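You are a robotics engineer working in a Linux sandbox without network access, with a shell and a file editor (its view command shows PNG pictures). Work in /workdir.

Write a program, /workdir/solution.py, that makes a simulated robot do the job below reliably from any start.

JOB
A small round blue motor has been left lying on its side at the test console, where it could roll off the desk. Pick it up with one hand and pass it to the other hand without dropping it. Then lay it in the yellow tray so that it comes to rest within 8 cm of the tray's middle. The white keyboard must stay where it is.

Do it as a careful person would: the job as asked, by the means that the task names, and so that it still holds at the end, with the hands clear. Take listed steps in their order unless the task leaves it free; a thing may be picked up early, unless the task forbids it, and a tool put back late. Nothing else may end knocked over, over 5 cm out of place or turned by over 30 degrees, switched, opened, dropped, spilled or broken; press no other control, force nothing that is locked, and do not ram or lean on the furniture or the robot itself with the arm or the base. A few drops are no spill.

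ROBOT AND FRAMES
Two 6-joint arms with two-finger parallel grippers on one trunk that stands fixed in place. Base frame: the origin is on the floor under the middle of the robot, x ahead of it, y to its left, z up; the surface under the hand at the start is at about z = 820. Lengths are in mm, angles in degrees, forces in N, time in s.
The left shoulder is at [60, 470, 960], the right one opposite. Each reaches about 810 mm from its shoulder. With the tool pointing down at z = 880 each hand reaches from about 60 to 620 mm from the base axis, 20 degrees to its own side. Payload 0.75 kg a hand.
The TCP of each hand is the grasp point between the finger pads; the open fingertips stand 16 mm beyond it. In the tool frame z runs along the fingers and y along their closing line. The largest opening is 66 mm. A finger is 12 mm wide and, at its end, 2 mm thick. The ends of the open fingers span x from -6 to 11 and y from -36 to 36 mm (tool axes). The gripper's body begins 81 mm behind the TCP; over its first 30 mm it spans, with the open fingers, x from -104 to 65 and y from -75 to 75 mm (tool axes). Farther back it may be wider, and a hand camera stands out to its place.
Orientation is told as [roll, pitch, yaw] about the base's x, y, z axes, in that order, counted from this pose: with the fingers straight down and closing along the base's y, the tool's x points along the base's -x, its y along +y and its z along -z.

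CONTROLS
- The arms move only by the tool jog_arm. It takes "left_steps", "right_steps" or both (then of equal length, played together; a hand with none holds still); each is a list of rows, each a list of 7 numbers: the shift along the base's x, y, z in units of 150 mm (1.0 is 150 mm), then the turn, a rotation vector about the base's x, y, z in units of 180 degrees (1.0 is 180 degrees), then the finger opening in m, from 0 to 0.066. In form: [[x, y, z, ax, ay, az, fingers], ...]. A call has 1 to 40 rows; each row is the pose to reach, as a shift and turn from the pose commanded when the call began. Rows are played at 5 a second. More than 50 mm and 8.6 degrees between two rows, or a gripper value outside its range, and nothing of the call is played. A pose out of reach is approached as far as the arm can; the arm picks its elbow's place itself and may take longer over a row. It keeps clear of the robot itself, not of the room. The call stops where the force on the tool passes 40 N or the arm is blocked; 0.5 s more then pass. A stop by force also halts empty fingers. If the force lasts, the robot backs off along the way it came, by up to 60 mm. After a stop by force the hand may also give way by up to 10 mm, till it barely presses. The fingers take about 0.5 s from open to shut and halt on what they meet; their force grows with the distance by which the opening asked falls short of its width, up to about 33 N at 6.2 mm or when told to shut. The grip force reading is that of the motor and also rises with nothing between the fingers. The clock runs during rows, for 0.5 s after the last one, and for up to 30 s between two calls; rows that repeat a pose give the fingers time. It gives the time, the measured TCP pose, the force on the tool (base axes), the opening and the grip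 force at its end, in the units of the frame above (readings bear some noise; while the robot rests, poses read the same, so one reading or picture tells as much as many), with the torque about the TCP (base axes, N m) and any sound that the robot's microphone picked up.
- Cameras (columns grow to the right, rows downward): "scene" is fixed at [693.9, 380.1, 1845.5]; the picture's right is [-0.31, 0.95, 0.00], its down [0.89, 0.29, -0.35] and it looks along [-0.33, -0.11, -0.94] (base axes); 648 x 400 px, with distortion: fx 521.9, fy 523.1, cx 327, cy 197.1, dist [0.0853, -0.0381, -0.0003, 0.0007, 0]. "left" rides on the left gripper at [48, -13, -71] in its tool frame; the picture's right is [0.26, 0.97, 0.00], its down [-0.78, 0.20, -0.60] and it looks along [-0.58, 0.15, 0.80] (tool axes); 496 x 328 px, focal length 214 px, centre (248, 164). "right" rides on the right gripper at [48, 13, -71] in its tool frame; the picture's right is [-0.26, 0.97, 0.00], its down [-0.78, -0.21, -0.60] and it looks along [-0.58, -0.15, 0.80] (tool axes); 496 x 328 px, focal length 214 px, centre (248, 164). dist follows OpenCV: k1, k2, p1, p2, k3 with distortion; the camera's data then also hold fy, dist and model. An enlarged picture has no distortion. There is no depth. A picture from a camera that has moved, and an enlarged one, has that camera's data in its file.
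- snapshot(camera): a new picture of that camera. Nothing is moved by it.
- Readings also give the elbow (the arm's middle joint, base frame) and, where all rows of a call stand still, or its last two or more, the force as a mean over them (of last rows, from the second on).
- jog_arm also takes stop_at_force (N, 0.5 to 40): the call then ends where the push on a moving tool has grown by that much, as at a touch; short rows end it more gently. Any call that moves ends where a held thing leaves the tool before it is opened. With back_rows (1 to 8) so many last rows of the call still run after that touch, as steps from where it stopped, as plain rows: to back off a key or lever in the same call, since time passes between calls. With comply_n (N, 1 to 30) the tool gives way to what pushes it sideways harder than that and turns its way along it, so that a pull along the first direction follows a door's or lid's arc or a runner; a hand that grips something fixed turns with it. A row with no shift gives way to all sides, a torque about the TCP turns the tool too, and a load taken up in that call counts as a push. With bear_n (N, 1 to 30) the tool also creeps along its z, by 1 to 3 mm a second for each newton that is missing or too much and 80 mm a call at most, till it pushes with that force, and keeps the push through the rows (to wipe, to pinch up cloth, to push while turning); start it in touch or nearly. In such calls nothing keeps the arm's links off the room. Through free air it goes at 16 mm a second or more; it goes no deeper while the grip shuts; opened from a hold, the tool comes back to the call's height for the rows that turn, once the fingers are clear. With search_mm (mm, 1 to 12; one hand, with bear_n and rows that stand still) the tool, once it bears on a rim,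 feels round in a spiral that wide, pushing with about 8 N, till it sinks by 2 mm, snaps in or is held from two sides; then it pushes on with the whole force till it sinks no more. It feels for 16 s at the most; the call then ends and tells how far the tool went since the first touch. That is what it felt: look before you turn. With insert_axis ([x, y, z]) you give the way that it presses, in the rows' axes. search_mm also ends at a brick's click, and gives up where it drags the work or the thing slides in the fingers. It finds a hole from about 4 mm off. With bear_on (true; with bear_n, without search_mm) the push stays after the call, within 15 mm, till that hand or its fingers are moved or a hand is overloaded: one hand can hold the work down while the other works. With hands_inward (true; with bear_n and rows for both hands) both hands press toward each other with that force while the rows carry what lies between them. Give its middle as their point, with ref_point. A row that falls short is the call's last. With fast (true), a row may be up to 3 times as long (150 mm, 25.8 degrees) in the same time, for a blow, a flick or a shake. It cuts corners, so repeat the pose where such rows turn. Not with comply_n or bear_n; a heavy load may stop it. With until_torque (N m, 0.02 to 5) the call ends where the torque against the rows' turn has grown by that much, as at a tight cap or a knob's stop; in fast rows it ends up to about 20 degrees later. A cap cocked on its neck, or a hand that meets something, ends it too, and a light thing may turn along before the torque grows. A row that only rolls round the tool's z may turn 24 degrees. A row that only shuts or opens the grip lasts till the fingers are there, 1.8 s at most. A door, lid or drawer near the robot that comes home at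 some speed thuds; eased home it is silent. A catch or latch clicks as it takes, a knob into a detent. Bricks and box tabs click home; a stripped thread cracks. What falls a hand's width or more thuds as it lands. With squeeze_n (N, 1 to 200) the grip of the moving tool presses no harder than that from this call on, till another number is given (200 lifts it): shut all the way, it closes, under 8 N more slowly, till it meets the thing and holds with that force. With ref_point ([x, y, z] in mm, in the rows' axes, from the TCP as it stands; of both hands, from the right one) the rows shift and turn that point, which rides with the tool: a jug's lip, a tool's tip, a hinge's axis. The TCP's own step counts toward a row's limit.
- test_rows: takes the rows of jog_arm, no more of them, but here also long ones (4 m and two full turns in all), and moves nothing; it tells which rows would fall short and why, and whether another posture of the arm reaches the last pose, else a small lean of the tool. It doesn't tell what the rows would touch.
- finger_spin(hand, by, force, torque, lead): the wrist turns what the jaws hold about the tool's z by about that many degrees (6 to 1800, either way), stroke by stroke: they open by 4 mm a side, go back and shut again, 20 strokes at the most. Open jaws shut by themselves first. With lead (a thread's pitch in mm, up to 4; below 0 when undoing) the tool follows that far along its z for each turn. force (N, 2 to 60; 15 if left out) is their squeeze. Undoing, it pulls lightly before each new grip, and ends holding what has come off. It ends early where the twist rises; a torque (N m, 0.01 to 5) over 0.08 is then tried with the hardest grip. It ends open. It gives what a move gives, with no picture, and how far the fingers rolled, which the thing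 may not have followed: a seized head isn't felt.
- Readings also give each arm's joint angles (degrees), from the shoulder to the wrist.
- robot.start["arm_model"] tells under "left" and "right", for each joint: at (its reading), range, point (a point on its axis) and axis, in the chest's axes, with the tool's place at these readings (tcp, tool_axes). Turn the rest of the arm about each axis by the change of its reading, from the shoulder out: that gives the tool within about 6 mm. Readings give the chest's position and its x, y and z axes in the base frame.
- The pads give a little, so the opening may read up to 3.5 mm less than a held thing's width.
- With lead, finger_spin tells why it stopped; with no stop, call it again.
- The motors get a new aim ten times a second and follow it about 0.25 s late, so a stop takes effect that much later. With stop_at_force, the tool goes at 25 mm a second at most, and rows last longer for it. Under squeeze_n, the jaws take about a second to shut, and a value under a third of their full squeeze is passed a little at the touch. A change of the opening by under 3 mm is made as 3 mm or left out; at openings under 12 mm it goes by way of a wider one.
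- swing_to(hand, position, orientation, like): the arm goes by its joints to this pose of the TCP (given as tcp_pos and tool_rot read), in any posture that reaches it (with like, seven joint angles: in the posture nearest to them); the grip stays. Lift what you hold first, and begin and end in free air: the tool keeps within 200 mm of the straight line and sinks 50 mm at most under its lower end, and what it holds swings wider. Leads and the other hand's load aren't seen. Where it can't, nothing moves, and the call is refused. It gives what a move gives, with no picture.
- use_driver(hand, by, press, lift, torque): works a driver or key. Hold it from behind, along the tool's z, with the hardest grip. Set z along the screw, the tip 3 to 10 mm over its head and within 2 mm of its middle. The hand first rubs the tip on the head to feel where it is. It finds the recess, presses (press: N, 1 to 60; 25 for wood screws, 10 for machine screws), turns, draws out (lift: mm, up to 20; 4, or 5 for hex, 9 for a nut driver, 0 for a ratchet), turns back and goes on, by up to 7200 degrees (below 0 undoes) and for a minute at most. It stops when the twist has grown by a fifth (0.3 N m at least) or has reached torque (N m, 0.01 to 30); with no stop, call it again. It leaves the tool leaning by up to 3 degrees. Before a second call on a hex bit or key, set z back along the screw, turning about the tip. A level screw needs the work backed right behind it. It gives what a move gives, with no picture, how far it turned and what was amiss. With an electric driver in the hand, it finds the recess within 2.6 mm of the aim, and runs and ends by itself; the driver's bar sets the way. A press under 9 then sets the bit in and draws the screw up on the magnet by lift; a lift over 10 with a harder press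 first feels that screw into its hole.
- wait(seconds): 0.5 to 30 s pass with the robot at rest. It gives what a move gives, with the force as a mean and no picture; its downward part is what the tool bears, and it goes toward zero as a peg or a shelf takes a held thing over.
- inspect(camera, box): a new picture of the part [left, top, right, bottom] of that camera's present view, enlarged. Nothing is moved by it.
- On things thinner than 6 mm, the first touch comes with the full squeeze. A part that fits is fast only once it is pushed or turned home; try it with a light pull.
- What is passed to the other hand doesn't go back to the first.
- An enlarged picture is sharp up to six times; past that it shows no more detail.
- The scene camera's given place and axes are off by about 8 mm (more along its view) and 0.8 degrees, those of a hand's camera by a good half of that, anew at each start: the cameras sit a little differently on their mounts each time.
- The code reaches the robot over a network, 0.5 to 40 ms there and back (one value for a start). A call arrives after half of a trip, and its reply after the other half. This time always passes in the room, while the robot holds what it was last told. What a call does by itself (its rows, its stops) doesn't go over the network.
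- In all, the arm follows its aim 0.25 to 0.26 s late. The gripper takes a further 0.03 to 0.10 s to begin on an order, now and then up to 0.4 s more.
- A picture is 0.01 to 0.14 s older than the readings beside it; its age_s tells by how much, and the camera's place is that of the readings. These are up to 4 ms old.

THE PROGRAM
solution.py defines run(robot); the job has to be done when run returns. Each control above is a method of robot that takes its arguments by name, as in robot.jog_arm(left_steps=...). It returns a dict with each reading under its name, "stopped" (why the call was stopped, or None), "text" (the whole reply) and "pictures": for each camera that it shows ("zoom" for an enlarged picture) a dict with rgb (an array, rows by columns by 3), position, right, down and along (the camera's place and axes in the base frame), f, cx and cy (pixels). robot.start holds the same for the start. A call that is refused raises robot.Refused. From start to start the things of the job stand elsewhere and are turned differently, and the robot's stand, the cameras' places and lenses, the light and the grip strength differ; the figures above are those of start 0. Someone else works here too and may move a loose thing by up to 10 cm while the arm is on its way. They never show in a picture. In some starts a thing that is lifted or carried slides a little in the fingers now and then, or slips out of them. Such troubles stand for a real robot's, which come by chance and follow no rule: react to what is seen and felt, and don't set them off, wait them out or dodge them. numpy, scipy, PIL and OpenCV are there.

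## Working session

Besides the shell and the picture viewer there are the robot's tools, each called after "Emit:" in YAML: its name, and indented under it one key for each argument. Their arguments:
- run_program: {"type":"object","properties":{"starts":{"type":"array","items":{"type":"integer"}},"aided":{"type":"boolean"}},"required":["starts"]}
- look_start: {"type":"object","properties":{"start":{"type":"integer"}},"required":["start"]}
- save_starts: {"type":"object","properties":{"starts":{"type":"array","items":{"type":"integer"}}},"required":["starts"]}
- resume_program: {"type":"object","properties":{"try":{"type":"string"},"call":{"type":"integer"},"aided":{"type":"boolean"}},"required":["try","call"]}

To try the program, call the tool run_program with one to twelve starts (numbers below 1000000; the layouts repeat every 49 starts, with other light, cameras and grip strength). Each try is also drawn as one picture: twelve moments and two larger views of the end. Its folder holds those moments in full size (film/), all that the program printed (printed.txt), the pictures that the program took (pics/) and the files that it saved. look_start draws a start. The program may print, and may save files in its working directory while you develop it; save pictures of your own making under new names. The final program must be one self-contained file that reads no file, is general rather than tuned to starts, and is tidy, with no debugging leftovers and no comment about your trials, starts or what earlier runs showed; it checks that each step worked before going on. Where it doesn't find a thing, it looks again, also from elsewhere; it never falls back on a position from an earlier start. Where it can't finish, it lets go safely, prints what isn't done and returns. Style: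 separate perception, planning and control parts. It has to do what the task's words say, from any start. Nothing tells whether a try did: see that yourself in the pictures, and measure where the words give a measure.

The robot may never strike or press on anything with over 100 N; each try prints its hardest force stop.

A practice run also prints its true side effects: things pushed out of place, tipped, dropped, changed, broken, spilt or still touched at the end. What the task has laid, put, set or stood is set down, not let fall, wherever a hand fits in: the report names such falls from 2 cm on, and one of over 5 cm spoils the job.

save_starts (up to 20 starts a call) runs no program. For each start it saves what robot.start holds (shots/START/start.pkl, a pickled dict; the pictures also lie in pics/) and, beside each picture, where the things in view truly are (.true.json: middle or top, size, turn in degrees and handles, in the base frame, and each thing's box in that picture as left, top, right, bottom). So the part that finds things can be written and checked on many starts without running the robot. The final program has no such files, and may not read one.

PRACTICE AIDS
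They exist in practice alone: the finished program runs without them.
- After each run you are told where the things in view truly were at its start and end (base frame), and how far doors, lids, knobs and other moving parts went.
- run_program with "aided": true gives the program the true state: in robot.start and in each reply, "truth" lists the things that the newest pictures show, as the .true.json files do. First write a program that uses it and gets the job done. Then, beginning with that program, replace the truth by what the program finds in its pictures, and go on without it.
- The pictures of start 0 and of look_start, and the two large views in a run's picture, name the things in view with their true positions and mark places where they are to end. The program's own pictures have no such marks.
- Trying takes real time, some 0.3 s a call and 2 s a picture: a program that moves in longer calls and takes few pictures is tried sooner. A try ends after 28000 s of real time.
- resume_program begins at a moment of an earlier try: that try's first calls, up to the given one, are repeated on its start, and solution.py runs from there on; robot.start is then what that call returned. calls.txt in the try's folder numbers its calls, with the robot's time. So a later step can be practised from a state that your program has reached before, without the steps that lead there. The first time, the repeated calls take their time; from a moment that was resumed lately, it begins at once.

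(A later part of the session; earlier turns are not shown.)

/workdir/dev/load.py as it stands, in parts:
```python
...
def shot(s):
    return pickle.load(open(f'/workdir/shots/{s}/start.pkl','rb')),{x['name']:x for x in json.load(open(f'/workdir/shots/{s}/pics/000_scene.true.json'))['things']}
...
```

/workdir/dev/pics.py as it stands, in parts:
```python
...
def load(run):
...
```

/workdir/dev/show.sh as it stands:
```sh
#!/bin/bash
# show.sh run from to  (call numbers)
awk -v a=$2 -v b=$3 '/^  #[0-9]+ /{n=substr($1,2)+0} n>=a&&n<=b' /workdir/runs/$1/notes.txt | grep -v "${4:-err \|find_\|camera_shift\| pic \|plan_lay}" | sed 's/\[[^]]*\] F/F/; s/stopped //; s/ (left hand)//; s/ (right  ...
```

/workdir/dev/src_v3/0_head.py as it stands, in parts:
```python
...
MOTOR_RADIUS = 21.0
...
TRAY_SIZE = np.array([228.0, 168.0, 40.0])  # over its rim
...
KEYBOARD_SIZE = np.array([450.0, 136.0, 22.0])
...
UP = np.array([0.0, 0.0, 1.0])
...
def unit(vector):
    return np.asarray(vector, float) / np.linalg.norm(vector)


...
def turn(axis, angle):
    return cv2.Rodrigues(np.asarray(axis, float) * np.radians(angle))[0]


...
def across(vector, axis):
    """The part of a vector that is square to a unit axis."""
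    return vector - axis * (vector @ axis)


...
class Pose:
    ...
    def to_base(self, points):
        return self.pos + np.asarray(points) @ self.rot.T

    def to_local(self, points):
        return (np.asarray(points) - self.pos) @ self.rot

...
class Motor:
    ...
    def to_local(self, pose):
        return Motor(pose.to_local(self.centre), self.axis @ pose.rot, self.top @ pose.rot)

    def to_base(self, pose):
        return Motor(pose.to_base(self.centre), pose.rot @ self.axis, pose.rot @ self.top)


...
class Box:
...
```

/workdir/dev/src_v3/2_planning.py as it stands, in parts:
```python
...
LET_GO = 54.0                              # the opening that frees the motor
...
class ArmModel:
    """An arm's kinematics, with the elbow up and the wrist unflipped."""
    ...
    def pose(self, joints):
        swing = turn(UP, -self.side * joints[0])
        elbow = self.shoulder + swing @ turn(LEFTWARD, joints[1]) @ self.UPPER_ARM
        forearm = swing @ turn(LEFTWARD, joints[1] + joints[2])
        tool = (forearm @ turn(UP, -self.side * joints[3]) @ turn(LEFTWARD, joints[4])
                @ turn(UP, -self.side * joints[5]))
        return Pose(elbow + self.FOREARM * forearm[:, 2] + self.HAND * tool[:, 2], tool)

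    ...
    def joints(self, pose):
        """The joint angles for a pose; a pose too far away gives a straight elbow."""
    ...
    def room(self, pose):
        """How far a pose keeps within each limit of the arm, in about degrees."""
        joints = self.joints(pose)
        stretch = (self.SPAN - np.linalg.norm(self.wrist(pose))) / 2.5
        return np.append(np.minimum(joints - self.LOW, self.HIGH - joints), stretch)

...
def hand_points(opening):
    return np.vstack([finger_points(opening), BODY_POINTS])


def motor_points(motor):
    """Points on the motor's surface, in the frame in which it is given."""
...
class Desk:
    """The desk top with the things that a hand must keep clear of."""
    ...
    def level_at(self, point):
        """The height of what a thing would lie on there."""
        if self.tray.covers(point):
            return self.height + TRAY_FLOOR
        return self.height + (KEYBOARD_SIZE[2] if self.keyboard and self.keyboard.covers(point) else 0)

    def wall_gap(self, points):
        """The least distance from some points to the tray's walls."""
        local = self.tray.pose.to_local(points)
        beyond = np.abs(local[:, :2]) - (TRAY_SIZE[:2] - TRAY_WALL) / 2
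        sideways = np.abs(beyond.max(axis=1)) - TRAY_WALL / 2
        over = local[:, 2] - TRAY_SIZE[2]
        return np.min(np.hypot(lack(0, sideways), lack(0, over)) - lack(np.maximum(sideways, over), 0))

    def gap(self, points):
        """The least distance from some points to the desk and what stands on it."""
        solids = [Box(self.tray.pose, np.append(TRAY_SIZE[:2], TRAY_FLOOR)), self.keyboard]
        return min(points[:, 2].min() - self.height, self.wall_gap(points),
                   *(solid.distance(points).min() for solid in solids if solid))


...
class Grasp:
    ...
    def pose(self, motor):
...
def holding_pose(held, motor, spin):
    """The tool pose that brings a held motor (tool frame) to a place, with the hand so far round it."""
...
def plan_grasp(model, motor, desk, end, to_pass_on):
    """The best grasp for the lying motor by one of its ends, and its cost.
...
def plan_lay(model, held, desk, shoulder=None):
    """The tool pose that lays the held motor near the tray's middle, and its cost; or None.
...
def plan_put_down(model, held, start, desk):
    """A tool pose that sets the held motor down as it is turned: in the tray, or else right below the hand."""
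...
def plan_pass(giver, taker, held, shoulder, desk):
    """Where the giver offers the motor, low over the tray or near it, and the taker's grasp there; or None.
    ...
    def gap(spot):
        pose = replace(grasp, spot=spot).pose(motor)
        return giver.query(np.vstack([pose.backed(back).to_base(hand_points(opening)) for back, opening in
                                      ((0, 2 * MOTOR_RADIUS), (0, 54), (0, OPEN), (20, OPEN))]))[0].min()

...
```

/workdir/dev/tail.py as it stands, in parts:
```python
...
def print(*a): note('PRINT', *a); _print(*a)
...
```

```bash
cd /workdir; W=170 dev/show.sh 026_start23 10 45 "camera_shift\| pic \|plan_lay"
```

```text
  #10 t19.5 l n11 [547.,265.8,852.7] F[8.4,-2.2,1.3] w65.5 sh38.7 el73.6 
     err [0.3,-0.4,0.8] dq [ 0.   -0.   -0.14  0.08  0.12  0.05] bias [-0.   -0.16] band [1.15 0.41] v 10.0
  find_motor_near -> M([542.5,238.6,853.8] yaw-94.1 tilt-3.7)
  #12 t21.2 l n5 [544.3,261.4,853.] F[11.5,-2.7,-0.7] w65.9 sh38.7 el73.4 
     err [0.2,0.5,-0.4] dq [-0.1  -0.04  0.18  0.16 -0.22 -0.12] bias [-0.  -0.1] band [1.15 0.45] v 10.0
  find_motor_near -> M([542.7,239.,854.1] yaw-94.3 tilt-4.2)
 grasp left M([542.7,239.,854.1] yaw-94.3 tilt-4.2)
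  #14 t22.2 l n1 [545.,261.2,852.6] F[14.4,-3.5,0.] w49.0 sh38.7 el73.4 
  #15 t23.2 l n1 [544.8,261.2,852.6] F[5.1,-1.6,0.4] w42.1 sh38.6 el73.4 
  #16 t23.9 l n1 [544.8,261.2,852.6] F[5.3,-0.8,0.2] w41.8 sh38.6 el73.5 
  #17 t27.0 l n13 [545.6,263.6,905.3] F[-4.1,1.6,-5.3] w41.8 sh38.5 el63.2 
     err [-0.4,2.8,-2.1] dq [-0.17 -0.22  0.73 -0.28 -0.49 -0.2 ] bias [-0.    0.35] band [1.15 0.52] v 10.0
PASS_OVER left right
  find_motor_near -> M([543.1,240.4,907.7] yaw-96.0 tilt-6.8)
  held M([23.1,0.6,4.1] yaw0.4 tilt22.6) drift [-5.,-16.6,-8.9]
  plan_taker_grasp -> (G(e-1 a38 s0 d0.0 w66 sp15) P([503.5,32.3,842.5] z[5.8,1.6,-8.]))
  plan_pass -> (P([559.1,49.8,912.6] z[0.7,-7.2,-6.9]) G(e-1 a38 s90 d0.0 w66 sp15))
 travel left P([559.1,49.8,912.6] z[0.7,-7.2,-6.9]) DB([515.3,38.7,820.] yaw-0.4 up[0.,0.]) 10
  #19 t32.3 l n21 [559.6,48.4,914.8] F[12.3,-6.4,-1.5] w41.8 sh48.8 el52.8 
     err [0.5,-1.4,2.2] dq [ 0.15  0.13 -0.74 -0.55  0.26  0.17] bias [ 0.08 -0.09] band [1.15 0.51] v 30.0
  find_motor_near -> M([538.5,37.2,919.] yaw-141.6 tilt-0.6)
  held M([24.,0.1,3.6] yaw-0.5 tilt23.4) drift [-5.,-16.6,-8.9]
 travel right P([518.2,-55.,971.9] z[1.2,8.5,-5.2]) DB([515.3,38.7,820.] yaw-0.4 up[0.,0.]) 12
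  #21 t33.2 r n0 [270.3,-105.2,1074.8] F[3.4,6.1,4.3] w65.9 sh13.1 el70.1 
  #22 t38.7 r n25 [518.5,-55.7,971.2] F[0.3,2.9,-1.9] w65.9 sh33.9 el75.6 
     err [0.3,-0.7,-0.7] dq [-0.11  0.17 -0.3  -0.41  0.4   0.23] bias [ 0.12 -0.24] band [1.13 0.43] v 30.0
  find_motor_near -> M([564.1,39.,944.1] yaw-139.1 tilt6.4)
CLOSE_IN right G(e-1 a38 s90 d0.0 w66 sp15) M([564.1,39.,944.1] yaw-139.1 tilt6.4) 55.00
  #24 t46.1 r n31 [554.8,-12.3,985.5] F[-25.,-13.6,-3.8] w65.9 sh50.7 el39.8 
     err [-0.2,1.3,7.] dq [ 0.11 -0.35 -0.47 -0.04  0.02  0.09] bias [-0.17 -0.64] band [1.16 0.37] v 10.0
  #25 t47.8 r n6 [555.1,-14.,977.7] F[5.,4.,1.5] w65.9 sh50.8 el40.9 
     err [0.2,-0.4,-0.8] dq [-0.03  0.06 -0.02 -0.09  0.04  0.04] bias [-0.17 -0.64] band [1.16 0.38] v 10.0
  find_motor_near -> M([556.8,40.6,947.4] yaw-139.6 tilt7.0)
  find_motor_near -> M([538.3,37.6,916.7] yaw-141.6 tilt0.2)
  held M([23.8,0.5,3.9] yaw-0.9 tilt22.8) drift [-5.,-16.6,-8.9]
  plan_take -> G(e-1 a38 s90 d0.0 w66 sp14)
CLOSE_IN right G(e-1 a38 s90 d0.0 w66 sp14) M([556.8,40.6,947.4] yaw-139.6 tilt7.0) 0
  #28 t52.3 r n16 [549.3,32.5,945.] F[19.9,12.5,2.3] w65.9 sh61.6 el25.8 
     err [0.2,-0.1,-4.4] dq [ 0.03  0.14  0.41 -0.11 -0.32 -0.13] bias [-0.17 -0.64] band [1.16 0.38] v 10.0
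  #29 t54.3 r n6 [549.1,33.5,944.3] F[-16.7,-10.5,-2.8] w65.9 sh61.5 el26.7 
     err [-0.1,0.8,-4.7] dq [ 0.09  0.07  0.73  0.19 -0.64 -0.27] bias [-0.17 -0.64] band [1.16 0.38] v 10.0
  #30 t56.0 r n6 [548.2,33.,942.9] F[2.,1.,-1.2] w65.9 sh61.6 el26.8 
     err [-1.1,0.3,-6.] dq [ 0.01  0.25  0.62  0.46 -0.18 -0.49] bias [-0.17 -0.64] band [1.16 0.38] v 10.0
  #31 t57.8 r n6 [549.,33.,950.4] F[-21.8,-14.8,-2.4] w65.9 sh61.5 el26.2 
     err [-0.3,0.2,1.8] dq [-0.   -0.24  0.25  0.24 -0.08 -0.31] bias [-0.17 -0.64] band [1.16 0.38] v 10.0
  find_motor_near -> M([556.6,39.1,944.6] yaw-142.6 tilt6.9)
  #33 t60.0 r n10 [549.,32.5,938.6] F[3.8,3.1,-0.2] w65.9 sh58.1 el34.0 in row 7:  at 40 N 
     err [-0.5,0.3,-8.3] dq [-0.09  0.69  0.28  0.91 -0.13 -1.2 ] bias [-0.17 -0.64] band [1.16 0.38] v 10.0
PRINT Trouble: swing_to was refused: it found no way there; nothing moved.
PASS_OVER left right
 stand_clear right
  #35 t62.6 r n10 [548.9,-11.5,974.5] F[14.2,8.9,3.6] w65.9 sh57.6 el26.4 
     err [-0.1,-0.8,3.] dq [-0.14 -0.45  0.49  0.42 -0.05 -0.31] bias [-0.17 -0.64] band [1.16 0.38] v 15.0
  #36 t64.6 r n6 [550.3,-11.8,988.4] F[-10.5,-6.,-5.] w65.9 sh58.8 el25.2 
     err [0.9,-0.6,-9.1] dq [-0.14  1.09 -0.49  0.2   0.32  0.49] bias [-0.17 -0.64] band [1.16 0.38] v 30.0
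 travel right P([708.,-295.7,988.4] z[3.1,7.8,-5.4]) DB([515.3,38.7,820.] yaw-0.4 up[0.,0.]) 25
  #37 t69.4 r n21 [709.4,-296.3,982.] F[13.5,0.1,-0.2] w65.9 sh60.2 el24.1 
     err [1.3,-0.6,-6.1] dq [-0.09  1.4  -1.63 -0.03  0.52  1.23] bias [-0.17 -0.64] band [1.16 0.38] v 30.0
  find_motor_near -> M([537.4,38.5,915.] yaw-141.2 tilt-0.4)
  held M([24.8,-0.,3.7] yaw-1.0 tilt23.4) drift [-5.,-16.6,-8.9]
  plan_taker_grasp -> (G(e-1 a38 s0 d0.0 w66 sp15) P([503.5,32.3,842.5] z[5.8,1.6,-8.]))
  plan_pass -> (P([559.,47.5,911.9] z[0.7,-7.2,-6.9]) G(e-1 a38 s90 d0.0 w66 sp15))
 travel left P([559.,47.5,911.9] z[0.7,-7.2,-6.9]) DB([515.3,38.7,820.] yaw-0.4 up[0.,0.]) 10
  find_motor_near -> M([537.4,38.5,914.8] yaw-141.3 tilt-0.1)
  held M([24.6,0.1,3.9] yaw-1.1 tilt23.1) drift [-5.,-16.6,-8.9]
 travel right P([518.2,-53.9,967.9] z[1.1,8.5,-5.2]) DB([515.3,38.7,820.] yaw-0.4 up[0.,0.]) 12
  #40 t74.7 r n20 [518.3,-54.4,961.4] F[-0.4,1.3,-1.8] w65.9 sh35.0 el75.5 
     err [0.1,-0.5,-6.5] dq [-0.03  0.52  0.17  0.04 -0.09 -0.04] bias [ 0.12 -0.54] band [1.29 0.38] v 30.0
  find_motor_near -> M([563.,38.3,940.9] yaw-138.9 tilt5.8)
CLOSE_IN right G(e-1 a38 s90 d0.0 w66 sp15) M([563.,38.3,940.9] yaw-138.9 tilt5.8) 55.00
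  #42 t81.4 r n29 [554.,-15.1,976.1] F[-18.7,-9.2,-4.9] w65.9 sh50.6 el41.9 
     err [0.2,-0.5,1.4] dq [-0.12  0.27 -0.75 -0.03  0.69  0.6 ] bias [ 0.3  -1.19] band [1.23 0.33] v 10.0
  find_motor_near -> M([556.5,41.4,943.5] yaw-138.3 tilt6.5)
  find_motor_near -> M([537.7,38.9,912.2] yaw-141.4 tilt0.2)
  held M([23.9,0.5,4.3] yaw-1.2 tilt22.9) drift [-5.,-16.6,-8.9]
  plan_take -> G(e-1 a38 s90 d0.0 w66 sp14)
CLOSE_IN right G(e-1 a38 s90 d0.0 w66 sp14) M([556.5,41.4,943.5] yaw-138.3 tilt6.5) 0
  #45 t85.9 r n17 [547.9,32.9,947.5] F[-17.3,-11.1,-3.] w65.9 sh61.9 el25.4 
     err [-0.2,0.2,2.2] dq [-0.01 -0.06 -0.18  0.15  0.13 -0.17] bias [ 0.3  -1.19] band [1.23 0.33] v 10.0
```

```bash
cd /workdir && cat dev/t_plan.py dev/load.py dev/pics.py; ls runs | wc -l; ls runs/026_start23
```

```text
exec(open('/workdir/dev/load.py').read())
L,R=ArmModel([60,470,960]),ArmModel([60,-470,960])
se=lambda q:f"{q[1]:.0f}/{q[2]:.0f}"
for s in map(int,sys.argv[1:]) if sys.argv[1:] else range(39):
    d,T=shot(s); t0=time.time()
    bx=lambda n,sz:Box(Pose(np.array([*T[n]['centre'][:2],820.]),turn(UP,T[n]['yaw'])),sz)
    desk=Desk(bx('hold tray',TRAY_SIZE),bx('keyboard',KEYBOARD_SIZE)); m=Motor(np.array(T['small motor']['centre'])+[0,9,0],np.array([0,-1.,0]))
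    g=min((plan_grasp(L,m,desk,e,True) for e in(1,-1)),key=lambda p:p[1])
    if not (g[0].fits(m,desk) and L.reaches(g[0].pose(m),4)): print(s,'no pick'); continue
    g=g[0]; P=g.pose(m); held=m.to_local(P); q0=L.joints(P); up=L.raised(P,CARRY)
    o=f"{s} see {se(L.joints(sighting_pose(L,g,m)))} pick {se(q0)} up{up.pos[2]-P.pos[2]:.0f}"
    pp=plan_pass(L,R,held,q0[1],desk)
    if pp is None: print(o,'no pass'); continue
    offer,tk=pp; mm=held.to_base(offer); tk=plan_take(offer,mm,tk)
    if tk is None: print(o,'no take'); continue
    Q=tk.pose(mm); qo=L.joints(offer)
    route=plan_route(L,L.joints(up),qo,np.vstack([hand_points(66),motor_points(held)]),desk)
    rg=min(desk.gap(L.pose(j).to_base(np.vstack([hand_points(66),motor_points(held)]))) for j in route)
    out=-unit(across(offer.rot[:,2],mm.axis)); T1=cKDTree(Q.to_base(hand_points(42))); T2=cKDTree(motor_points(mm))
    ws=[L.pose(L.joints_with_shoulder(offer.shifted(out*k),qo[1])) for k in (0,14,28,41,55)]
    wg=min(T1.query(w.to_base(hand_points(54)))[0].min() for w in ws); mg=min(T2.query(w.to_base(hand_points(54)))[0].min() for w in ws)
    o+=f" rg{rg:.0f} | pass {mm.centre.round()} {yawof(mm.axis):.0f} L{se(qo)} w{qo[4]:.0f} R{se(R.joints(Q))} w{R.joints(Q)[4]:.0f} a{tk.lean} sp{tk.spot} g{wg:.0f},{mg:.0f} {desk.gap(offer.to_base(hand_points(66))):.0f} {desk.gap(Q.to_base(hand_points(66))):.0f}"
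    h2=mm.to_local(Q); lay=plan_easy_lay(R,h2,desk,R.joints(Q)[1])
    ml=h2.to_base(lay).to_local(desk.tray.pose); hv=R.raised(lay,CARRY)
    print(o,f"| lay {ml.middle()[:2].round()} p{np.degrees(np.arcsin(ml.axis[2])):.0f} {se(R.joints(lay))} up{hv.pos[2]-lay.pos[2]:.0f} w{desk.wall_gap(lay.to_base(motor_points(h2))*[1,1,0]+828*UP):.0f} wf{desk.wall_gap(lay.to_base(finger_points(LET_GO))):.0f} r{desk.wall_gap(lay.to_base(BODY_POINTS)):.0f}",'%.1f'%(time.time()-t0))
import glob,pickle,json,time,sys
for f in sorted(glob.glob('/workdir/src/[0-4]_*.py')): exec(compile(open(f).read(),f,'exec'))
np.set_printoptions(precision=1,suppress=True,linewidth=190)
def rpy2R(r): return Rotation.from_euler('xyz', r, degrees=True).as_matrix() @ TOOL_DOWN
def shot(s):
    return pickle.load(open(f'/workdir/shots/{s}/start.pkl','rb')),{x['name']:x for x in json.load(open(f'/workdir/shots/{s}/pics/000_scene.true.json'))['things']}
def yawof(v): return np.degrees(np.arctan2(v[1],v[0]))
def draw(view,polys,scale=1,g=0.7):
    im=cv2.resize((255*(view.rgb/255.)**g).astype(np.uint8),None,fx=scale,fy=scale)
    for p in polys: cv2.polylines(im,[np.round(((np.clip(p,-3e3,3e3)+.5)*scale-.5)*16).astype(np.int32)],True,(0,255,0),1,cv2.LINE_AA,4)
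    return im
def sheet(ims,cols,path='/workdir/dev/m.png'):
    h=max(i.shape[0] for i in ims); w=max(i.shape[1] for i in ims); M=np.zeros((h*((len(ims)+cols-1)//cols),w*cols,3),np.uint8)
    for k,i in enumerate(ims): M[h*(k//cols):h*(k//cols)+i.shape[0],w*(k%cols):w*(k%cols)+i.shape[1]]=i
    cv2.imwrite(path,M[...,::-1])
# usage: pics.py rundir cols call...   (draws logged pictures with the fit that followed)
exec(open('/workdir/dev/load.py').read())
def load(run):
    L=pickle.load(open(f'/workdir/runs/{run}/log.pkl','rb')); C={}; n=0; last=None
    for e in L:
        if e[0] in('note','result'): continue
        n+=1
        if 'left_tcp_pos' in e[2]: last=e[2]
        pics={k:{**p,'rgb':cv2.imdecode(p['rgb'],1)} for k,p in e[3].items()}
        C[n]=dict(name=e[0],kw=e[1],rep=e[2],pic=next(iter(pics.values()),None),state=last)
    return C
if __name__=='__main__' and len(sys.argv)>3:
    C=load(sys.argv[1]); ims=[]
    for n in map(int,sys.argv[3:]):
        im=(255*(C[n]['pic']['rgb']/255.)**0.7).astype(np.uint8); cv2.putText(im,str(n),(4,16),0,0.55,(255,0,255),2); ims.append(im)
    sheet(ims,int(sys.argv[2]))
80
calls.txt
film
film.png
log.pkl
notes.txt
pics
printed.txt
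solution.py
```

```bash
cd /workdir && cat > dev/stat_pass.py <<'E'
import glob,re,sys
for d in sorted(glob.glob('/workdir/runs/0*')):
    if int(d.split('/')[-1][:3])<int(sys.argv[1]): continue
    try: L=open(d+'/notes.txt').read().split('\n')
    except: continue
    o=[];last={}
    for l in L:
        m=re.match(r'  #\d+ t\S+ ([lr]) n\d+ (\S+) .* sh(\S+) el(\S+)',l)
        if m: last[m[1]]=(m[3],m[4])
        if l.startswith(' grasp') or l.startswith(' release'): o.append(l.split()[0][0]+l.split()[1][0]+':'+'/'.join(x.split('.')[0] for x in last[l.split()[1][0]]))
    print(d.split('/')[-1],' '.join(o),'stops',sum(' at 40 N' in l or 'blocked' in l for l in L), 'T',sum('Trouble' in l for l in L))
E
python3 dev/stat_pass.py 21; python3 dev/t_plan.py | cut -c1-200
```

```text
021_start2 gl:37/74 gr:52/45 rl:49/50 rr:51/58 stops 0 T 0
021_start25 gl:54/43 gr:53/48 rl:55/43 rr:63/33 stops 0 T 0
021_start3 gl:48/54 gr:55/46 rl:48/53 rr:61/41 stops 0 T 0
021_start35 gl:60/33 gr:51/49 rl:60/36 rr:56/46 stops 1 T 0
021_start7 gl:56/40 gr:51/55 rl:56/40 rr:60/43 stops 1 T 0
022_start13 gl:56/39 gr:53/48 rl:56/41 rr:61/37 stops 0 T 0
022_start14 gl:53/45 gr:47/55 rl:54/42 rr:46/64 stops 0 T 0
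022_start15 gl:55/42 gr:46/56 rl:55/42 rr:46/66 stops 0 T 0
022_start16 gl:55/41 gr:48/60 rl:55/41 rr:55/47 stops 0 T 0
022_start17 gl:57/38 gr:49/56 rl:57/37 rr:58/44 stops 0 T 0
022_start18 gl:56/39 gr:37/73 rl:56/39 rr:35/84 stops 0 T 6
022_start19 gl:56/40 gr:50/54 rl:56/41 rr:54/48 stops 0 T 0
022_start6 gl:44/59 gr:46/62 rl:48/50 rr:54/48 stops 0 T 0
022_start8 gl:55/42 gr:55/42 rl:55/41 rr:60/37 stops 0 T 2
022_start9 gl:52/47 gr:45/60 rl:52/45 rr:44/67 stops 0 T 0
023_start57 gl:56/41 gr:50/52 rl:56/38 rr:60/39 stops 0 T 0
023_start61 gl:36/76 gr:50/53 rl:49/50 rr:55/49 stops 0 T 0
023_start67 gl:56/40 gr:39/70 rl:57/41 rr:38/79 stops 0 T 0
023_start69 gl:40/69 gr:45/61 rl:48/51 rr:44/66 stops 0 T 0
023_start71 gl:47/55 gr:47/61 rl:47/51 rr:54/50 stops 0 T 0
023_start73 gl:48/54 gr:42/65 rl:47/51 rr:41/72 stops 0 T 0
023_start75 gl:34/78 gr:40/69 rl:34/76 rr:40/77 stops 0 T 0
023_start76 gl:57/39 gr:48/62 rl:57/40 rr:56/46 stops 0 T 0
023_start81 gl:57/39 gr:48/56 rl:57/39 rr:57/44 stops 0 T 0
023_start82 gl:59/35 gr:47/60 rl:59/38 rr:46/63 stops 0 T 0
024_start0 gl:53/45 gl:53/45 gr:43/62 rl:53/45 rr:43/69 stops 2 T 1
024_start1 gl:46/58 gl:60/35 rl:65/27 stops 6 T 7
024_start10 gl:53/44 rl:53/49 gl:49/55 gr:53/47 rl:49/50 rr:59/42 stops 0 T 1
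024_start11 gl:45/59 gr:48/56 rl:45/56 rr:53/49 stops 0 T 0
024_start4 gl:56/40 stops 0 T 6
024_start5 gl:49/53 gr:55/41 rl:49/51 stops 0 T 6
025_start1 gl:46/58 gl:60/34 gr:39/71 rl:61/28 rr:48/60 stops 0 T 1
025_start12 gl:52/45 gr:46/56 rl:53/42 rr:46/65 stops 0 T 1
025_start20 gl:41/67 gr:43/65 rl:47/51 rr:63/31 stops 42 T 7
025_start21 gl:51/48 gr:46/57 rl:51/47 rr:52/49 stops 0 T 6
025_start4 gl:56/41 gr:55/44 stops 1 T 7
025_start5 gl:46/58 gr:54/45 rl:50/50 gr:55/45 rr:56/47 stops 0 T 2
026_start20 gl:40/68 gr:42/68 rl:47/52 rr:52/52 gr:47/61 rr:46/67 stops 0 T 1
026_start22 gl:51/48 gr:57/43 gl:48/50 rr:58/42 rl:54/48 stops 0 T 2
026_start23 gl:38/73 gr:60/30 rl:48/52 gr:56/42 rr:55/46 stops 1 T 3
026_start24 gl:47/55 gr:41/65 rl:47/52 rr:54/46 stops 0 T 0
026_start26 gl:34/78 stops 0 T 8
026_start4 gl:56/41 stops 0 T 6
0 see 41/50 pick 54/45 up55 rg35 | pass [523. -17. 924.] -148 L53/46 w57 R40/69 w45 a30 sp16 g17,10 35 43 | lay [-5.  4.] p-0 40/75 up55 w40 wf22 r20 0.7
1 see 37/56 pick 47/57 up55 rg38 | pass [540.  51. 924.] -147 L48/53 w60 R49/56 w38 a38 sp14 g19,10 38 39 | lay [-22.   5.] p2 57/44 up55 w30 wf19 r12 1.0
2 see 26/74 pick 37/75 up55 rg35 | pass [549.  16. 925.] -141 L50/50 w52 R49/56 w46 a38 sp14 g18,10 35 40 | lay [-6. -4.] p2 55/49 up55 w18 wf18 r12 1.0
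3 see 38/54 pick 48/54 up55 rg34 | pass [571.  55. 925.] -141 L50/50 w56 R51/56 w29 a52 sp14 g20,10 34 34 | lay [-18.  -3.] p8 62/36 up52 w30 wf13 r7 1.1
4 see 39/55 pick 56/41 up55 rg30 | pass [546. -45. 926.] -138 L56/42 w49 R48/58 w63 a30 sp17 g16,9 33 39 | lay [ 9. -6.] p-1 48/61 up55 w18 wf18 r18 0.6
5 see 38/54 pick 49/54 up55 rg34 | pass [550.   6. 925.] -139 L50/50 w50 R49/56 w49 a38 sp14 g18,10 34 42 | lay [-11.   8.] p1 56/47 up55 w35 wf21 r12 0.9
6 see 38/54 pick 48/54 up55 rg34 | pass [551.  -6. 925.] -136 L50/50 w47 R49/56 w52 a38 sp14 g17,10 34 41 | lay [-3.  5.] p1 55/49 up55 w41 wf21 r13 0.8
7 see 39/54 pick 56/40 up55 rg33 | pass [588.  38. 926.] -144 L56/44 w57 R51/56 w28 a52 sp15 g19,10 33 33 | lay [23. -5.] p8 60/40 up55 w26 wf15 r9 1.1
8 see 41/50 pick 55/43 up55 rg34 | pass [573.  26. 924.] -141 L55/44 w57 R50/56 w38 a46 sp14 g18,10 34 37 | lay [-21.   4.] p4 60/39 up55 w32 wf18 r8 1.1
9 see 41/49 pick 53/47 up55 rg34 | pass [539. -14. 925.] -141 L53/46 w52 R47/57 w56 a30 sp16 g16,10 34 46 | lay [12. -7.] p-1 47/63 up55 w32 wf21 r16 0.8
10 see 41/49 pick 54/45 up55 rg41 | pass [570.  42. 925.] -146 L53/46 w59 R50/55 w31 a46 sp13 g19,10 41 34 | lay [-7.  0.] p5 59/41 up55 w22 wf17 r10 1.1
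11 see 37/55 pick 48/56 up55 rg39 | pass [528.  26. 925.] -147 L48/53 w57 R48/57 w48 a30 sp16 g18,10 44 35 | lay [-1. -4.] p-0 55/48 up55 w18 wf19 r17 0.9
12 see 25/76 pick 36/77 up55 rg35 | pass [546.  30. 924.] -143 L49/51 w55 R49/56 w43 a38 sp14 g18,10 35 40 | lay [11. -9.] p1 56/46 up55 w33 wf21 r12 0.9
13 see 40/53 pick 56/41 up55 rg39 | pass [578.  24. 925.] -143 L56/44 w56 R50/55 w36 a46 sp14 g17,10 39 33 | lay [12.  7.] p5 62/36 up53 w20 wf15 r8 1.1
14 see 41/50 pick 53/45 up55 rg34 | pass [540.  10. 924.] -148 L53/46 w59 R47/57 w48 a30 sp16 g17,10 34 39 | lay [-9.  6.] p-1 47/62 up55 w18 wf18 r18 0.6
15 see 40/51 pick 55/43 up55 rg35 | pass [544. -20. 924.] -141 L55/44 w53 R47/57 w56 a30 sp17 g17,10 35 52 | lay [ 1. -5.] p1 47/62 up55 w18 wf18 r18 0.7
16 see 40/53 pick 56/41 up55 rg34 | pass [541.  33. 925.] -153 L56/42 w68 R48/57 w42 a30 sp17 g18,10 34 37 | lay [-14.  -5.] p-2 48/61 up55 w18 wf18 r13 0.8
17 see 39/54 pick 56/40 up55 rg33 | pass [579.  22. 925.] -143 L56/43 w56 R50/56 w37 a46 sp14 g17,10 33 34 | lay [-7.  1.] p5 59/42 up55 w22 wf17 r11 1.1
18 see 39/55 pick 56/41 up55 rg34 | pass [522. -33. 925.] -148 L56/42 w58 R38/74 w46 a30 sp17 g16,10 34 37 | lay [4. 5.] p-0 38/79 up54 w37 wf22 r20 0.8
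19 see 38/57 pick 57/40 up55 rg30 | pass [564.  -2. 926.] -142 L57/41 w56 R49/57 w49 a38 sp16 g17,10 33 36 | lay [-3. -5.] p3 55/48 up55 w18 wf18 r13 1.0
20 see 32/64 pick 43/65 up55 rg35 | pass [532.  -7. 925.] -140 L49/52 w49 R47/57 w56 a30 sp16 g17,10 35 43 | lay [ 5. -7.] p-0 47/62 up55 w33 wf21 r19 0.7
21 see 41/49 pick 52/48 up55 rg34 | pass [538.  -7. 924.] -142 L52/47 w54 R47/57 w54 a30 sp16 g17,10 34 41 | lay [2. 5.] p1 47/62 up55 w18 wf18 r18 0.7
22 see 41/50 pick 52/48 up55 rg33 | pass [555.  -4. 927.] -138 L52/47 w50 R48/56 w50 a38 sp14 g17,10 33 52 | lay [ 0. -1.] p0 55/50 up55 w45 wf21 r14 0.9
23 see 26/73 pick 38/74 up55 rg35 | pass [539.  46. 925.] -146 L47/55 w57 R49/56 w40 a38 sp14 g18,10 35 38 | lay [-5. -2.] p3 49/59 up55 w18 wf18 r14 0.8
24 see 37/55 pick 48/55 up55 rg34 | pass [514. -50. 926.] -137 L49/51 w44 R41/69 w59 a30 sp16 g17,10 34 45 | lay [ 3. -7.] p0 41/74 up55 w32 wf21 r21 0.7
25 see 41/49 pick 54/44 up55 rg45 | pass [578.  55. 925.] -145 L54/45 w60 R52/55 w25 a52 sp14 g19,10 45 34 | lay [-20.   6.] p6 65/32 up47 w29 wf9 r4 1.2
26 see 24/77 pick 35/78 up55 rg39 | pass [483.  23. 925.] -144 L37/73 w46 R40/70 w45 a30 sp16 g17,10 39 41 | lay [5. 6.] p-0 40/75 up55 w35 wf21 r20 0.7
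27 see 38/58 pick 57/39 up55 rg32 | pass [568. -28. 927.] -138 L57/42 w49 R49/57 w54 a38 sp16 g16,10 32 39 | lay [24. -3.] p2 57/45 up55 w28 wf21 r11 1.2
28 see 24/77 pick 36/78 up55 rg34 | pass [531.  -7. 925.] -141 L48/53 w49 R47/57 w56 a30 sp16 g17,10 35 44 | lay [ 3. -5.] p-0 47/63 up55 w39 wf22 r21 0.8
29 see 22/81 pick 33/82 up55 rg35 | pass [524.  32. 924.] -147 L46/55 w57 R48/57 w48 a30 sp16 g18,10 36 39 | lay [6. 3.] p-1 48/61 up55 w17 wf17 r14 0.8
30 see 40/51 pick 55/44 up55 rg34 | pass [533. -24. 925.] -144 L55/44 w55 R43/64 w52 a30 sp16 g16,10 34 38 | lay [-2. -5.] p0 43/69 up55 w38 wf22 r22 0.7
31 see 41/48 pick 52/47 up55 rg35 | pass [552.  30. 924.] -146 L52/47 w59 R48/56 w40 a38 sp15 g19,10 35 38 | lay [-3.  5.] p2 55/48 up55 w18 wf18 r15 1.1
32 see 38/57 pick 57/40 up55 rg30 | pass [567.  -9. 925.] -141 L57/41 w54 R49/57 w50 a38 sp16 g17,10 33 35 | lay [13. -8.] p2 58/42 up55 w23 wf18 r12 0.9
33 see 36/64 pick 59/37 up55 rg33 | pass [558. -11. 926.] -148 L59/39 w59 R49/58 w54 a30 sp18 g16,10 33 33 | lay [-9. 10.] p-1 49/58 up55 w19 wf19 r16 0.6
34 see 41/49 pick 53/47 up55 rg34 | pass [541. -21. 926.] -141 L53/47 w50 R46/57 w56 a30 sp16 g16,10 34 48 | lay [-5.  3.] p-0 46/64 up55 w42 wf22 r20 0.7
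35 see 37/63 pick 60/35 up53 rg33 | pass [576.   9. 925.] -148 L59/39 w59 R50/57 w43 a38 sp17 g17,10 33 33 | lay [ 4. -5.] p3 56/46 up55 w18 wf18 r12 1.1
36 see 41/50 pick 55/43 up55 rg39 | pass [560.  18. 925.] -146 L55/43 w58 R49/57 w42 a38 sp15 g19,10 39 34 | lay [ 4. -6.] p2 56/47 up55 w18 wf18 r15 0.9
37 see 35/58 pick 46/59 up55 rg43 | pass [530.  75. 925.] -152 L46/56 w64 R49/56 w31 a38 sp14 g19,10 46 34 | lay [8. 1.] p2 57/44 up55 w19 wf18 r13 1.0
38 see 41/49 pick 52/48 up55 rg31 | pass [537.  -7. 928.] -142 L51/46 w54 R47/57 w55 a30 sp16 g17,10 32 46 | lay [ 6. -8.] p-1 55/48 up55 w28 wf21 r18 0.7
```

```bash
cd /workdir && cat > dev/stat_held.py <<'E'
import glob,re,sys
for d in sorted(glob.glob('/workdir/runs/0*')):
    if not int(sys.argv[1])<=int(d.split('/')[-1][:3])<=int(sys.argv[2]): continue
    try: L=open(d+'/notes.txt').read().split('\n')
    except: continue
    o=[]
    for l in L:
        m=re.match(r'  held M\(\[(\S+),(\S+),(\S+)\] yaw(\S+) tilt(\S+)\)',l)
        if m: o.append(f'{float(m[1]):.0f},{float(m[3]):.0f},{float(m[5]):.0f}')
        if l.startswith(' grasp'): o.append('|')
    print(d.split('/')[-1],' '.join(o))
E
python3 dev/stat_held.py 21 23; W=200 dev/show.sh 026_start26 17 60 "camera_shift\| pic \|plan_lay\|err " | tail -32
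```

```text
021_start2 | 22,6,20 21,6,21 21,5,22 | -10,8,-32 -10,8,-33
021_start25 | 24,5,25 23,5,25 23,5,25 | -4,9,-44 -3,9,-43
021_start3 | 24,6,22 24,6,22 24,6,22 | -3,7,-52 -4,6,-47 -4,7,-47
021_start35 | 18,19,27 17,20,26 18,20,24 | -5,6,-35 -5,6,-35
021_start7 | 22,10,27 21,10,28 21,10,28 | -2,10,-50 -2,10,-50
022_start13 | 21,10,26 20,10,26 20,11,26 | -4,9,-41 -4,9,-41 -5,10,-41
022_start14 | 23,5,25 21,6,27 22,6,26 | -13,7,-28 -13,9,-34 -13,9,-34 -14,8,-30
022_start15 | 22,8,26 21,8,27 21,9,26 | -11,10,-33 -11,13,-37 -12,14,-38
022_start16 | 21,12,26 21,12,26 21,12,25 | -11,3,-26 -12,2,-26 -11,4,-29
022_start17 | 18,13,32 17,12,34 17,12,34 | -6,9,-37 -5,10,-38 -8,10,-37
022_start18 | 20,13,28 22,12,25 23,12,23 | -9,6,-29 -8,5,-30 -9,6,-33
022_start19 | 18,14,30 18,13,30 18,14,29 | -8,9,-30 -8,10,-31 -8,10,-31 -8,11,-33
022_start6 | 22,7,20 22,7,19 21,8,19 | -10,4,-30 -10,4,-29 -12,3,-28
022_start8 | 21,11,26 21,11,26 20,10,28 | -6,4,-36 -5,6,-37 -5,5,-36 -4,6,-37 -5,6,-37 -5,6,-37 -6,5,-33
022_start9 | 23,5,22 22,5,22 22,6,23 | -13,3,-25 -13,3,-25 -14,5,-26
023_start57 | 21,8,27 22,8,27 21,8,27 | -2,9,-43 -3,9,-43 -3,9,-40
023_start61 | 23,4,20 22,5,21 22,5,20 | -7,7,-35 -7,6,-34 -7,6,-34
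023_start67 | 19,11,30 18,12,29 19,12,29 | -12,5,-27 -11,7,-29 -13,9,-30
023_start69 | 22,6,21 22,6,23 22,6,23 | -12,5,-26 -13,6,-28
023_start71 | 22,6,20 23,6,20 23,6,20 | -11,3,-31 -10,3,-31 -12,2,-30
023_start73 | 22,7,21 22,7,22 21,7,22 | -11,5,-28 -11,4,-28 -11,4,-28
023_start75 | 22,5,20 21,7,20 21,7,21 | -13,3,-26 -13,4,-28 -14,5,-32
023_start76 | 19,12,28 19,12,28 19,12,28 | -5,8,-40 -5,7,-39 -6,7,-37
023_start81 | 17,14,27 17,14,27 17,14,27 | -7,6,-35 -7,8,-36 -8,10,-40
023_start82 | 15,18,26 16,18,24 16,18,24 | -9,8,-31 -8,8,-32 -9,9,-33
PRINT Trouble: staged.
PASS_OVER left right
 stand_clear right
  #49 t83.0 r n10 [456.5,-75.3,981.7] F[2.2,1.,-2.1] w65.9 sh30.0 el77.0 
 travel right P([595.5,-307.6,981.7] z[2.4,7.6,-6.]) DB([446.7,-14.2,820.] yaw87.8 up[0.,0.]) 25
  #50 t87.2 r n18 [596.4,-307.2,980.9] F[10.1,-0.3,0.3] w65.9 sh30.0 el77.2 
  find_motor_near -> M([487.3,23.8,934.5] yaw-140.5 tilt-3.9)
  held M([21.8,0.1,6.3] yaw-1.5 tilt21.1) drift [2.4,7.3,8.]
  plan_taker_grasp -> (G(e-1 a30 s0 d2.0 w66 sp15) P([449.,-8.8,856.2] z[0.2,5.,-8.7]))
  plan_pass -> (P([507.1,35.8,931.9] z[0.9,-7.4,-6.7]) G(e-1 a30 s90 d2.0 w66 sp15))
 travel left P([507.1,35.8,931.9] z[0.9,-7.4,-6.7]) DB([446.7,-14.2,820.] yaw87.8 up[0.,0.]) 10
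  find_motor_near -> M([487.5,23.9,934.4] yaw-140.5 tilt-4.0)
  held M([21.6,0.2,6.2] yaw-1.4 tilt21.2) drift [2.4,7.3,8.]
 travel right P([474.6,-62.6,992.8] z[0.4,8.,-6.]) DB([446.7,-14.2,820.] yaw87.8 up[0.,0.]) 12
  #53 t91.9 r n18 [474.4,-63.7,990.6] F[-1.7,-1.1,-3.5] w65.9 sh26.9 el80.7 
  find_motor_near -> M([460.7,8.1,919.7] yaw-141.2 tilt-4.3)
CLOSE_IN right G(e-1 a30 s90 d2.0 w66 sp15) M([460.7,8.1,919.7] yaw-141.2 tilt-4.3) 55.00
  #55 t95.3 r n12 [449.2,-41.4,955.9] F[-0.6,-0.3,0.8] w65.9 sh26.6 el88.7 
  find_motor_near -> M([456.4,8.9,919.5] yaw-138.3 tilt-4.6)
  find_motor_near -> M([487.5,23.9,934.2] yaw-140.5 tilt-3.9)
  held M([21.8,0.3,6.2] yaw-1.5 tilt21.2) drift [2.4,7.3,8.]
PRINT Trouble: staged.
PASS_OVER left right
 stand_clear right
  #58 t98.3 r n10 [449.4,-83.9,985.] F[0.7,1.4,-2.2] w65.9 sh26.9 el82.3 
 travel right P([585.2,-311.8,985.] z[2.7,7.6,-5.9]) DB([446.7,-14.2,820.] yaw87.8 up[0.,0.]) 25
  #59 t102.5 r n18 [585.5,-311.5,984.6] F[3.5,-0.6,-0.8] w65.9 sh26.9 el82.3 
  find_motor_near -> M([487.5,23.9,934.2] yaw-140.6 tilt-3.8)
  held M([21.8,0.2,6.2] yaw-1.5 tilt21.0) drift [2.4,7.3,8.]
  plan_taker_grasp -> (G(e-1 a30 s0 d2.0 w66 sp15) P([449.,-8.8,856.2] z[0.2,5.,-8.7]))
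  plan_pass -> (P([507.1,35.7,931.8] z[0.9,-7.4,-6.7]) G(e-1 a30 s90 d2.0 w66 sp15))
 travel left P([507.1,35.7,931.8] z[0.9,-7.4,-6.7]) DB([446.7,-14.2,820.] yaw87.8 up[0.,0.]) 10
```

```bash
cd /workdir && W=200 dev/show.sh 026_start26 61 160 "camera_shift\| pic \|plan_lay\|err " | grep -n "PUT_DOWN" -A7 | head -40; cat > dev/t_put.py <<'E'
exec(open('/workdir/dev/load.py').read())
L,R=ArmModel([60,470,960]),ArmModel([60,-470,960])
for s in map(int,sys.argv[1:]) if sys.argv[1:] else range(39):
    d,T=shot(s); t0=time.time()
    bx=lambda n,sz:Box(Pose(np.array([*T[n]['centre'][:2],820.]),turn(UP,T[n]['yaw'])),sz)
    desk=Desk(bx('hold tray',TRAY_SIZE),bx('keyboard',KEYBOARD_SIZE)); m=Motor(np.array(T['small motor']['centre'])+[0,9,0],np.array([0,-1.,0]))
    g=min((plan_grasp(L,m,desk,e,True) for e in(1,-1)),key=lambda p:p[1])[0]
    P=g.pose(m); held=m.to_local(P); q0=L.joints(P)
    offer,tk=plan_pass(L,R,held,q0[1],desk); mm=held.to_base(offer); Q=tk.pose(mm); h2=mm.to_local(Q)
    o=[]
    for M,h,st in((L,held,offer),(R,h2,Q)):
        try: p=plan_put_down(M,h,st,desk); o.append(h.to_base(p).to_local(desk.tray.pose).centre.round())
        except Trouble: o.append(None)
    print(s,*o, plan_lay(L,held,desk) is not None)
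E
python3 dev/t_put.py
```

```text
35:PUT_DOWN
36- stand_clear right
37-  #78 t131.4 r n10 [456.1,-74.6,981.2] F[-6.4,-3.7,-4.] w65.9 sh29.9 el77.4 
38- travel right P([595.4,-306.8,981.2] z[2.4,7.6,-6.]) DB([446.7,-14.2,820.] yaw87.8 up[0.,0.]) 25
39-  #79 t135.6 r n18 [596.,-306.4,980.7] F[4.2,-0.4,-0.9] w65.9 sh29.9 el77.5 
40-  find_motor_near -> M([487.4,23.9,933.8] yaw-140.3 tilt-4.1)
41-  held M([21.9,0.2,6.2] yaw-1.4 tilt21.5) drift [2.4,7.3,8.]
42-  find_tray -> B([446.5,-19.6,820.] yaw87.6 up[0.,0.])
--
46:PUT_DOWN
47-  find_motor_near -> M([487.5,23.9,933.8] yaw-140.4 tilt-4.1)
48-  held M([21.8,0.2,6.2] yaw-1.4 tilt21.3) drift [7.,16.2,8.]
49-  find_tray -> B([446.4,-19.6,820.] yaw87.7 up[0.,0.])
50-  find_motor_near -> M([480.4,7.8,926.] yaw-142.5 tilt-4.3)
51-  lined DB([453.5,-3.4,828.] yaw87.7 up[0.,0.]) drift [7.1,16.1,8.]
52-PRINT Trouble: there is no safe place to put the motor down.
53-CLEAR_HANDS
0 None [20. -0. 29.] True
1 None [20. -0. 29.] True
2 None None True
3 None None True
4 None [ 25. -15.  29.] True
5 None [ 0. 20. 29.] True
6 None [-0. 20. 29.] True
7 None None True
8 None None True
9 None [-20.  -0.  29.] True
10 None None True
11 None [ 0.  0. 29.] True
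12 None [-20. -20.  29.] True
13 None None True
14 None [ 0.  0. 29.] True
15 None [-26.   1.  29.] True
16 None [28. 16. 29.] True
17 None None True
18 None None True
19 None None True
20 None [-20. -20.  29.] True
21 None [-20. -15.  29.] True
22 None [-20. -20.  29.] True
23 None [ 0. 20. 29.] True
24 None None True
25 None None True
26 None None True
27 None None False
28 None [-20. -20.  29.] True
29 None [  0. -20.  29.] True
30 None [40.  0. 29.] True
31 None [ 8. 11. 29.] True
32 None [ -0. -20.  29.] True
33 None [ 0. 20. 29.] True
34 None [20. -0. 29.] True
35 None None True
36 None [  0. -20.  29.] True
37 None None True
38 None None True
```

```bash
cd /workdir && cat > dev/t_put2.py <<'E'
exec(open('/workdir/dev/load.py').read())
L,R=ArmModel([60,470,960]),ArmModel([60,-470,960])
for s in (26,0,2,3):
    d,T=shot(s); t0=time.time()
    bx=lambda n,sz:Box(Pose(np.array([*T[n]['centre'][:2],820.]),turn(UP,T[n]['yaw'])),sz)
    desk=Desk(bx('hold tray',TRAY_SIZE),bx('keyboard',KEYBOARD_SIZE)); m=Motor(np.array(T['small motor']['centre'])+[0,9,0],np.array([0,-1.,0]))
    g=min((plan_grasp(L,m,desk,e,True) for e in(1,-1)),key=lambda p:p[1])[0]
    P=g.pose(m); held=m.to_local(P); q0=L.joints(P)
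    offer,tk=plan_pass(L,R,held,q0[1],desk); mm=held.to_base(offer); Q=tk.pose(mm); h2=mm.to_local(Q)
    for model,held,start in((L,held,offer),(R,h2,Q)):
        motor=held.to_base(start); points = np.vstack([motor_points(held), hand_points(LET_GO)])
        for place in (desk.tray.pose.pos,motor.centre):
            lying = Motor(across(place, UP) + (desk.level_at(place) + MOTOR_RADIUS) * UP, unit(across(motor.axis, UP)))
            pose = holding_pose(held, lying, 0)
            print(s,len({desk.level_at(point) for point in motor_points(lying)}),round(desk.wall_gap(pose.to_base(points))),round(desk.gap(pose.to_base(points))),model.room(pose).min().round())
E
python3 dev/t_put2.py
```

```text
26 1 8 0 -12.0
26 1 -6 -6 -15.0
26 1 9 0 20.0
26 1 -6 -6 20.0
0 1 13 0 -35.0
0 1 5 0 -41.0
0 1 13 0 21.0
0 1 11 0 21.0
2 1 9 0 -49.0
2 1 -3 -3 -36.0
2 1 7 0 17.0
2 1 5 0 16.0
3 1 10 0 -51.0
3 1 -5 -5 -35.0
3 1 -6 -6 6.0
3 1 -6 -6 6.0
```

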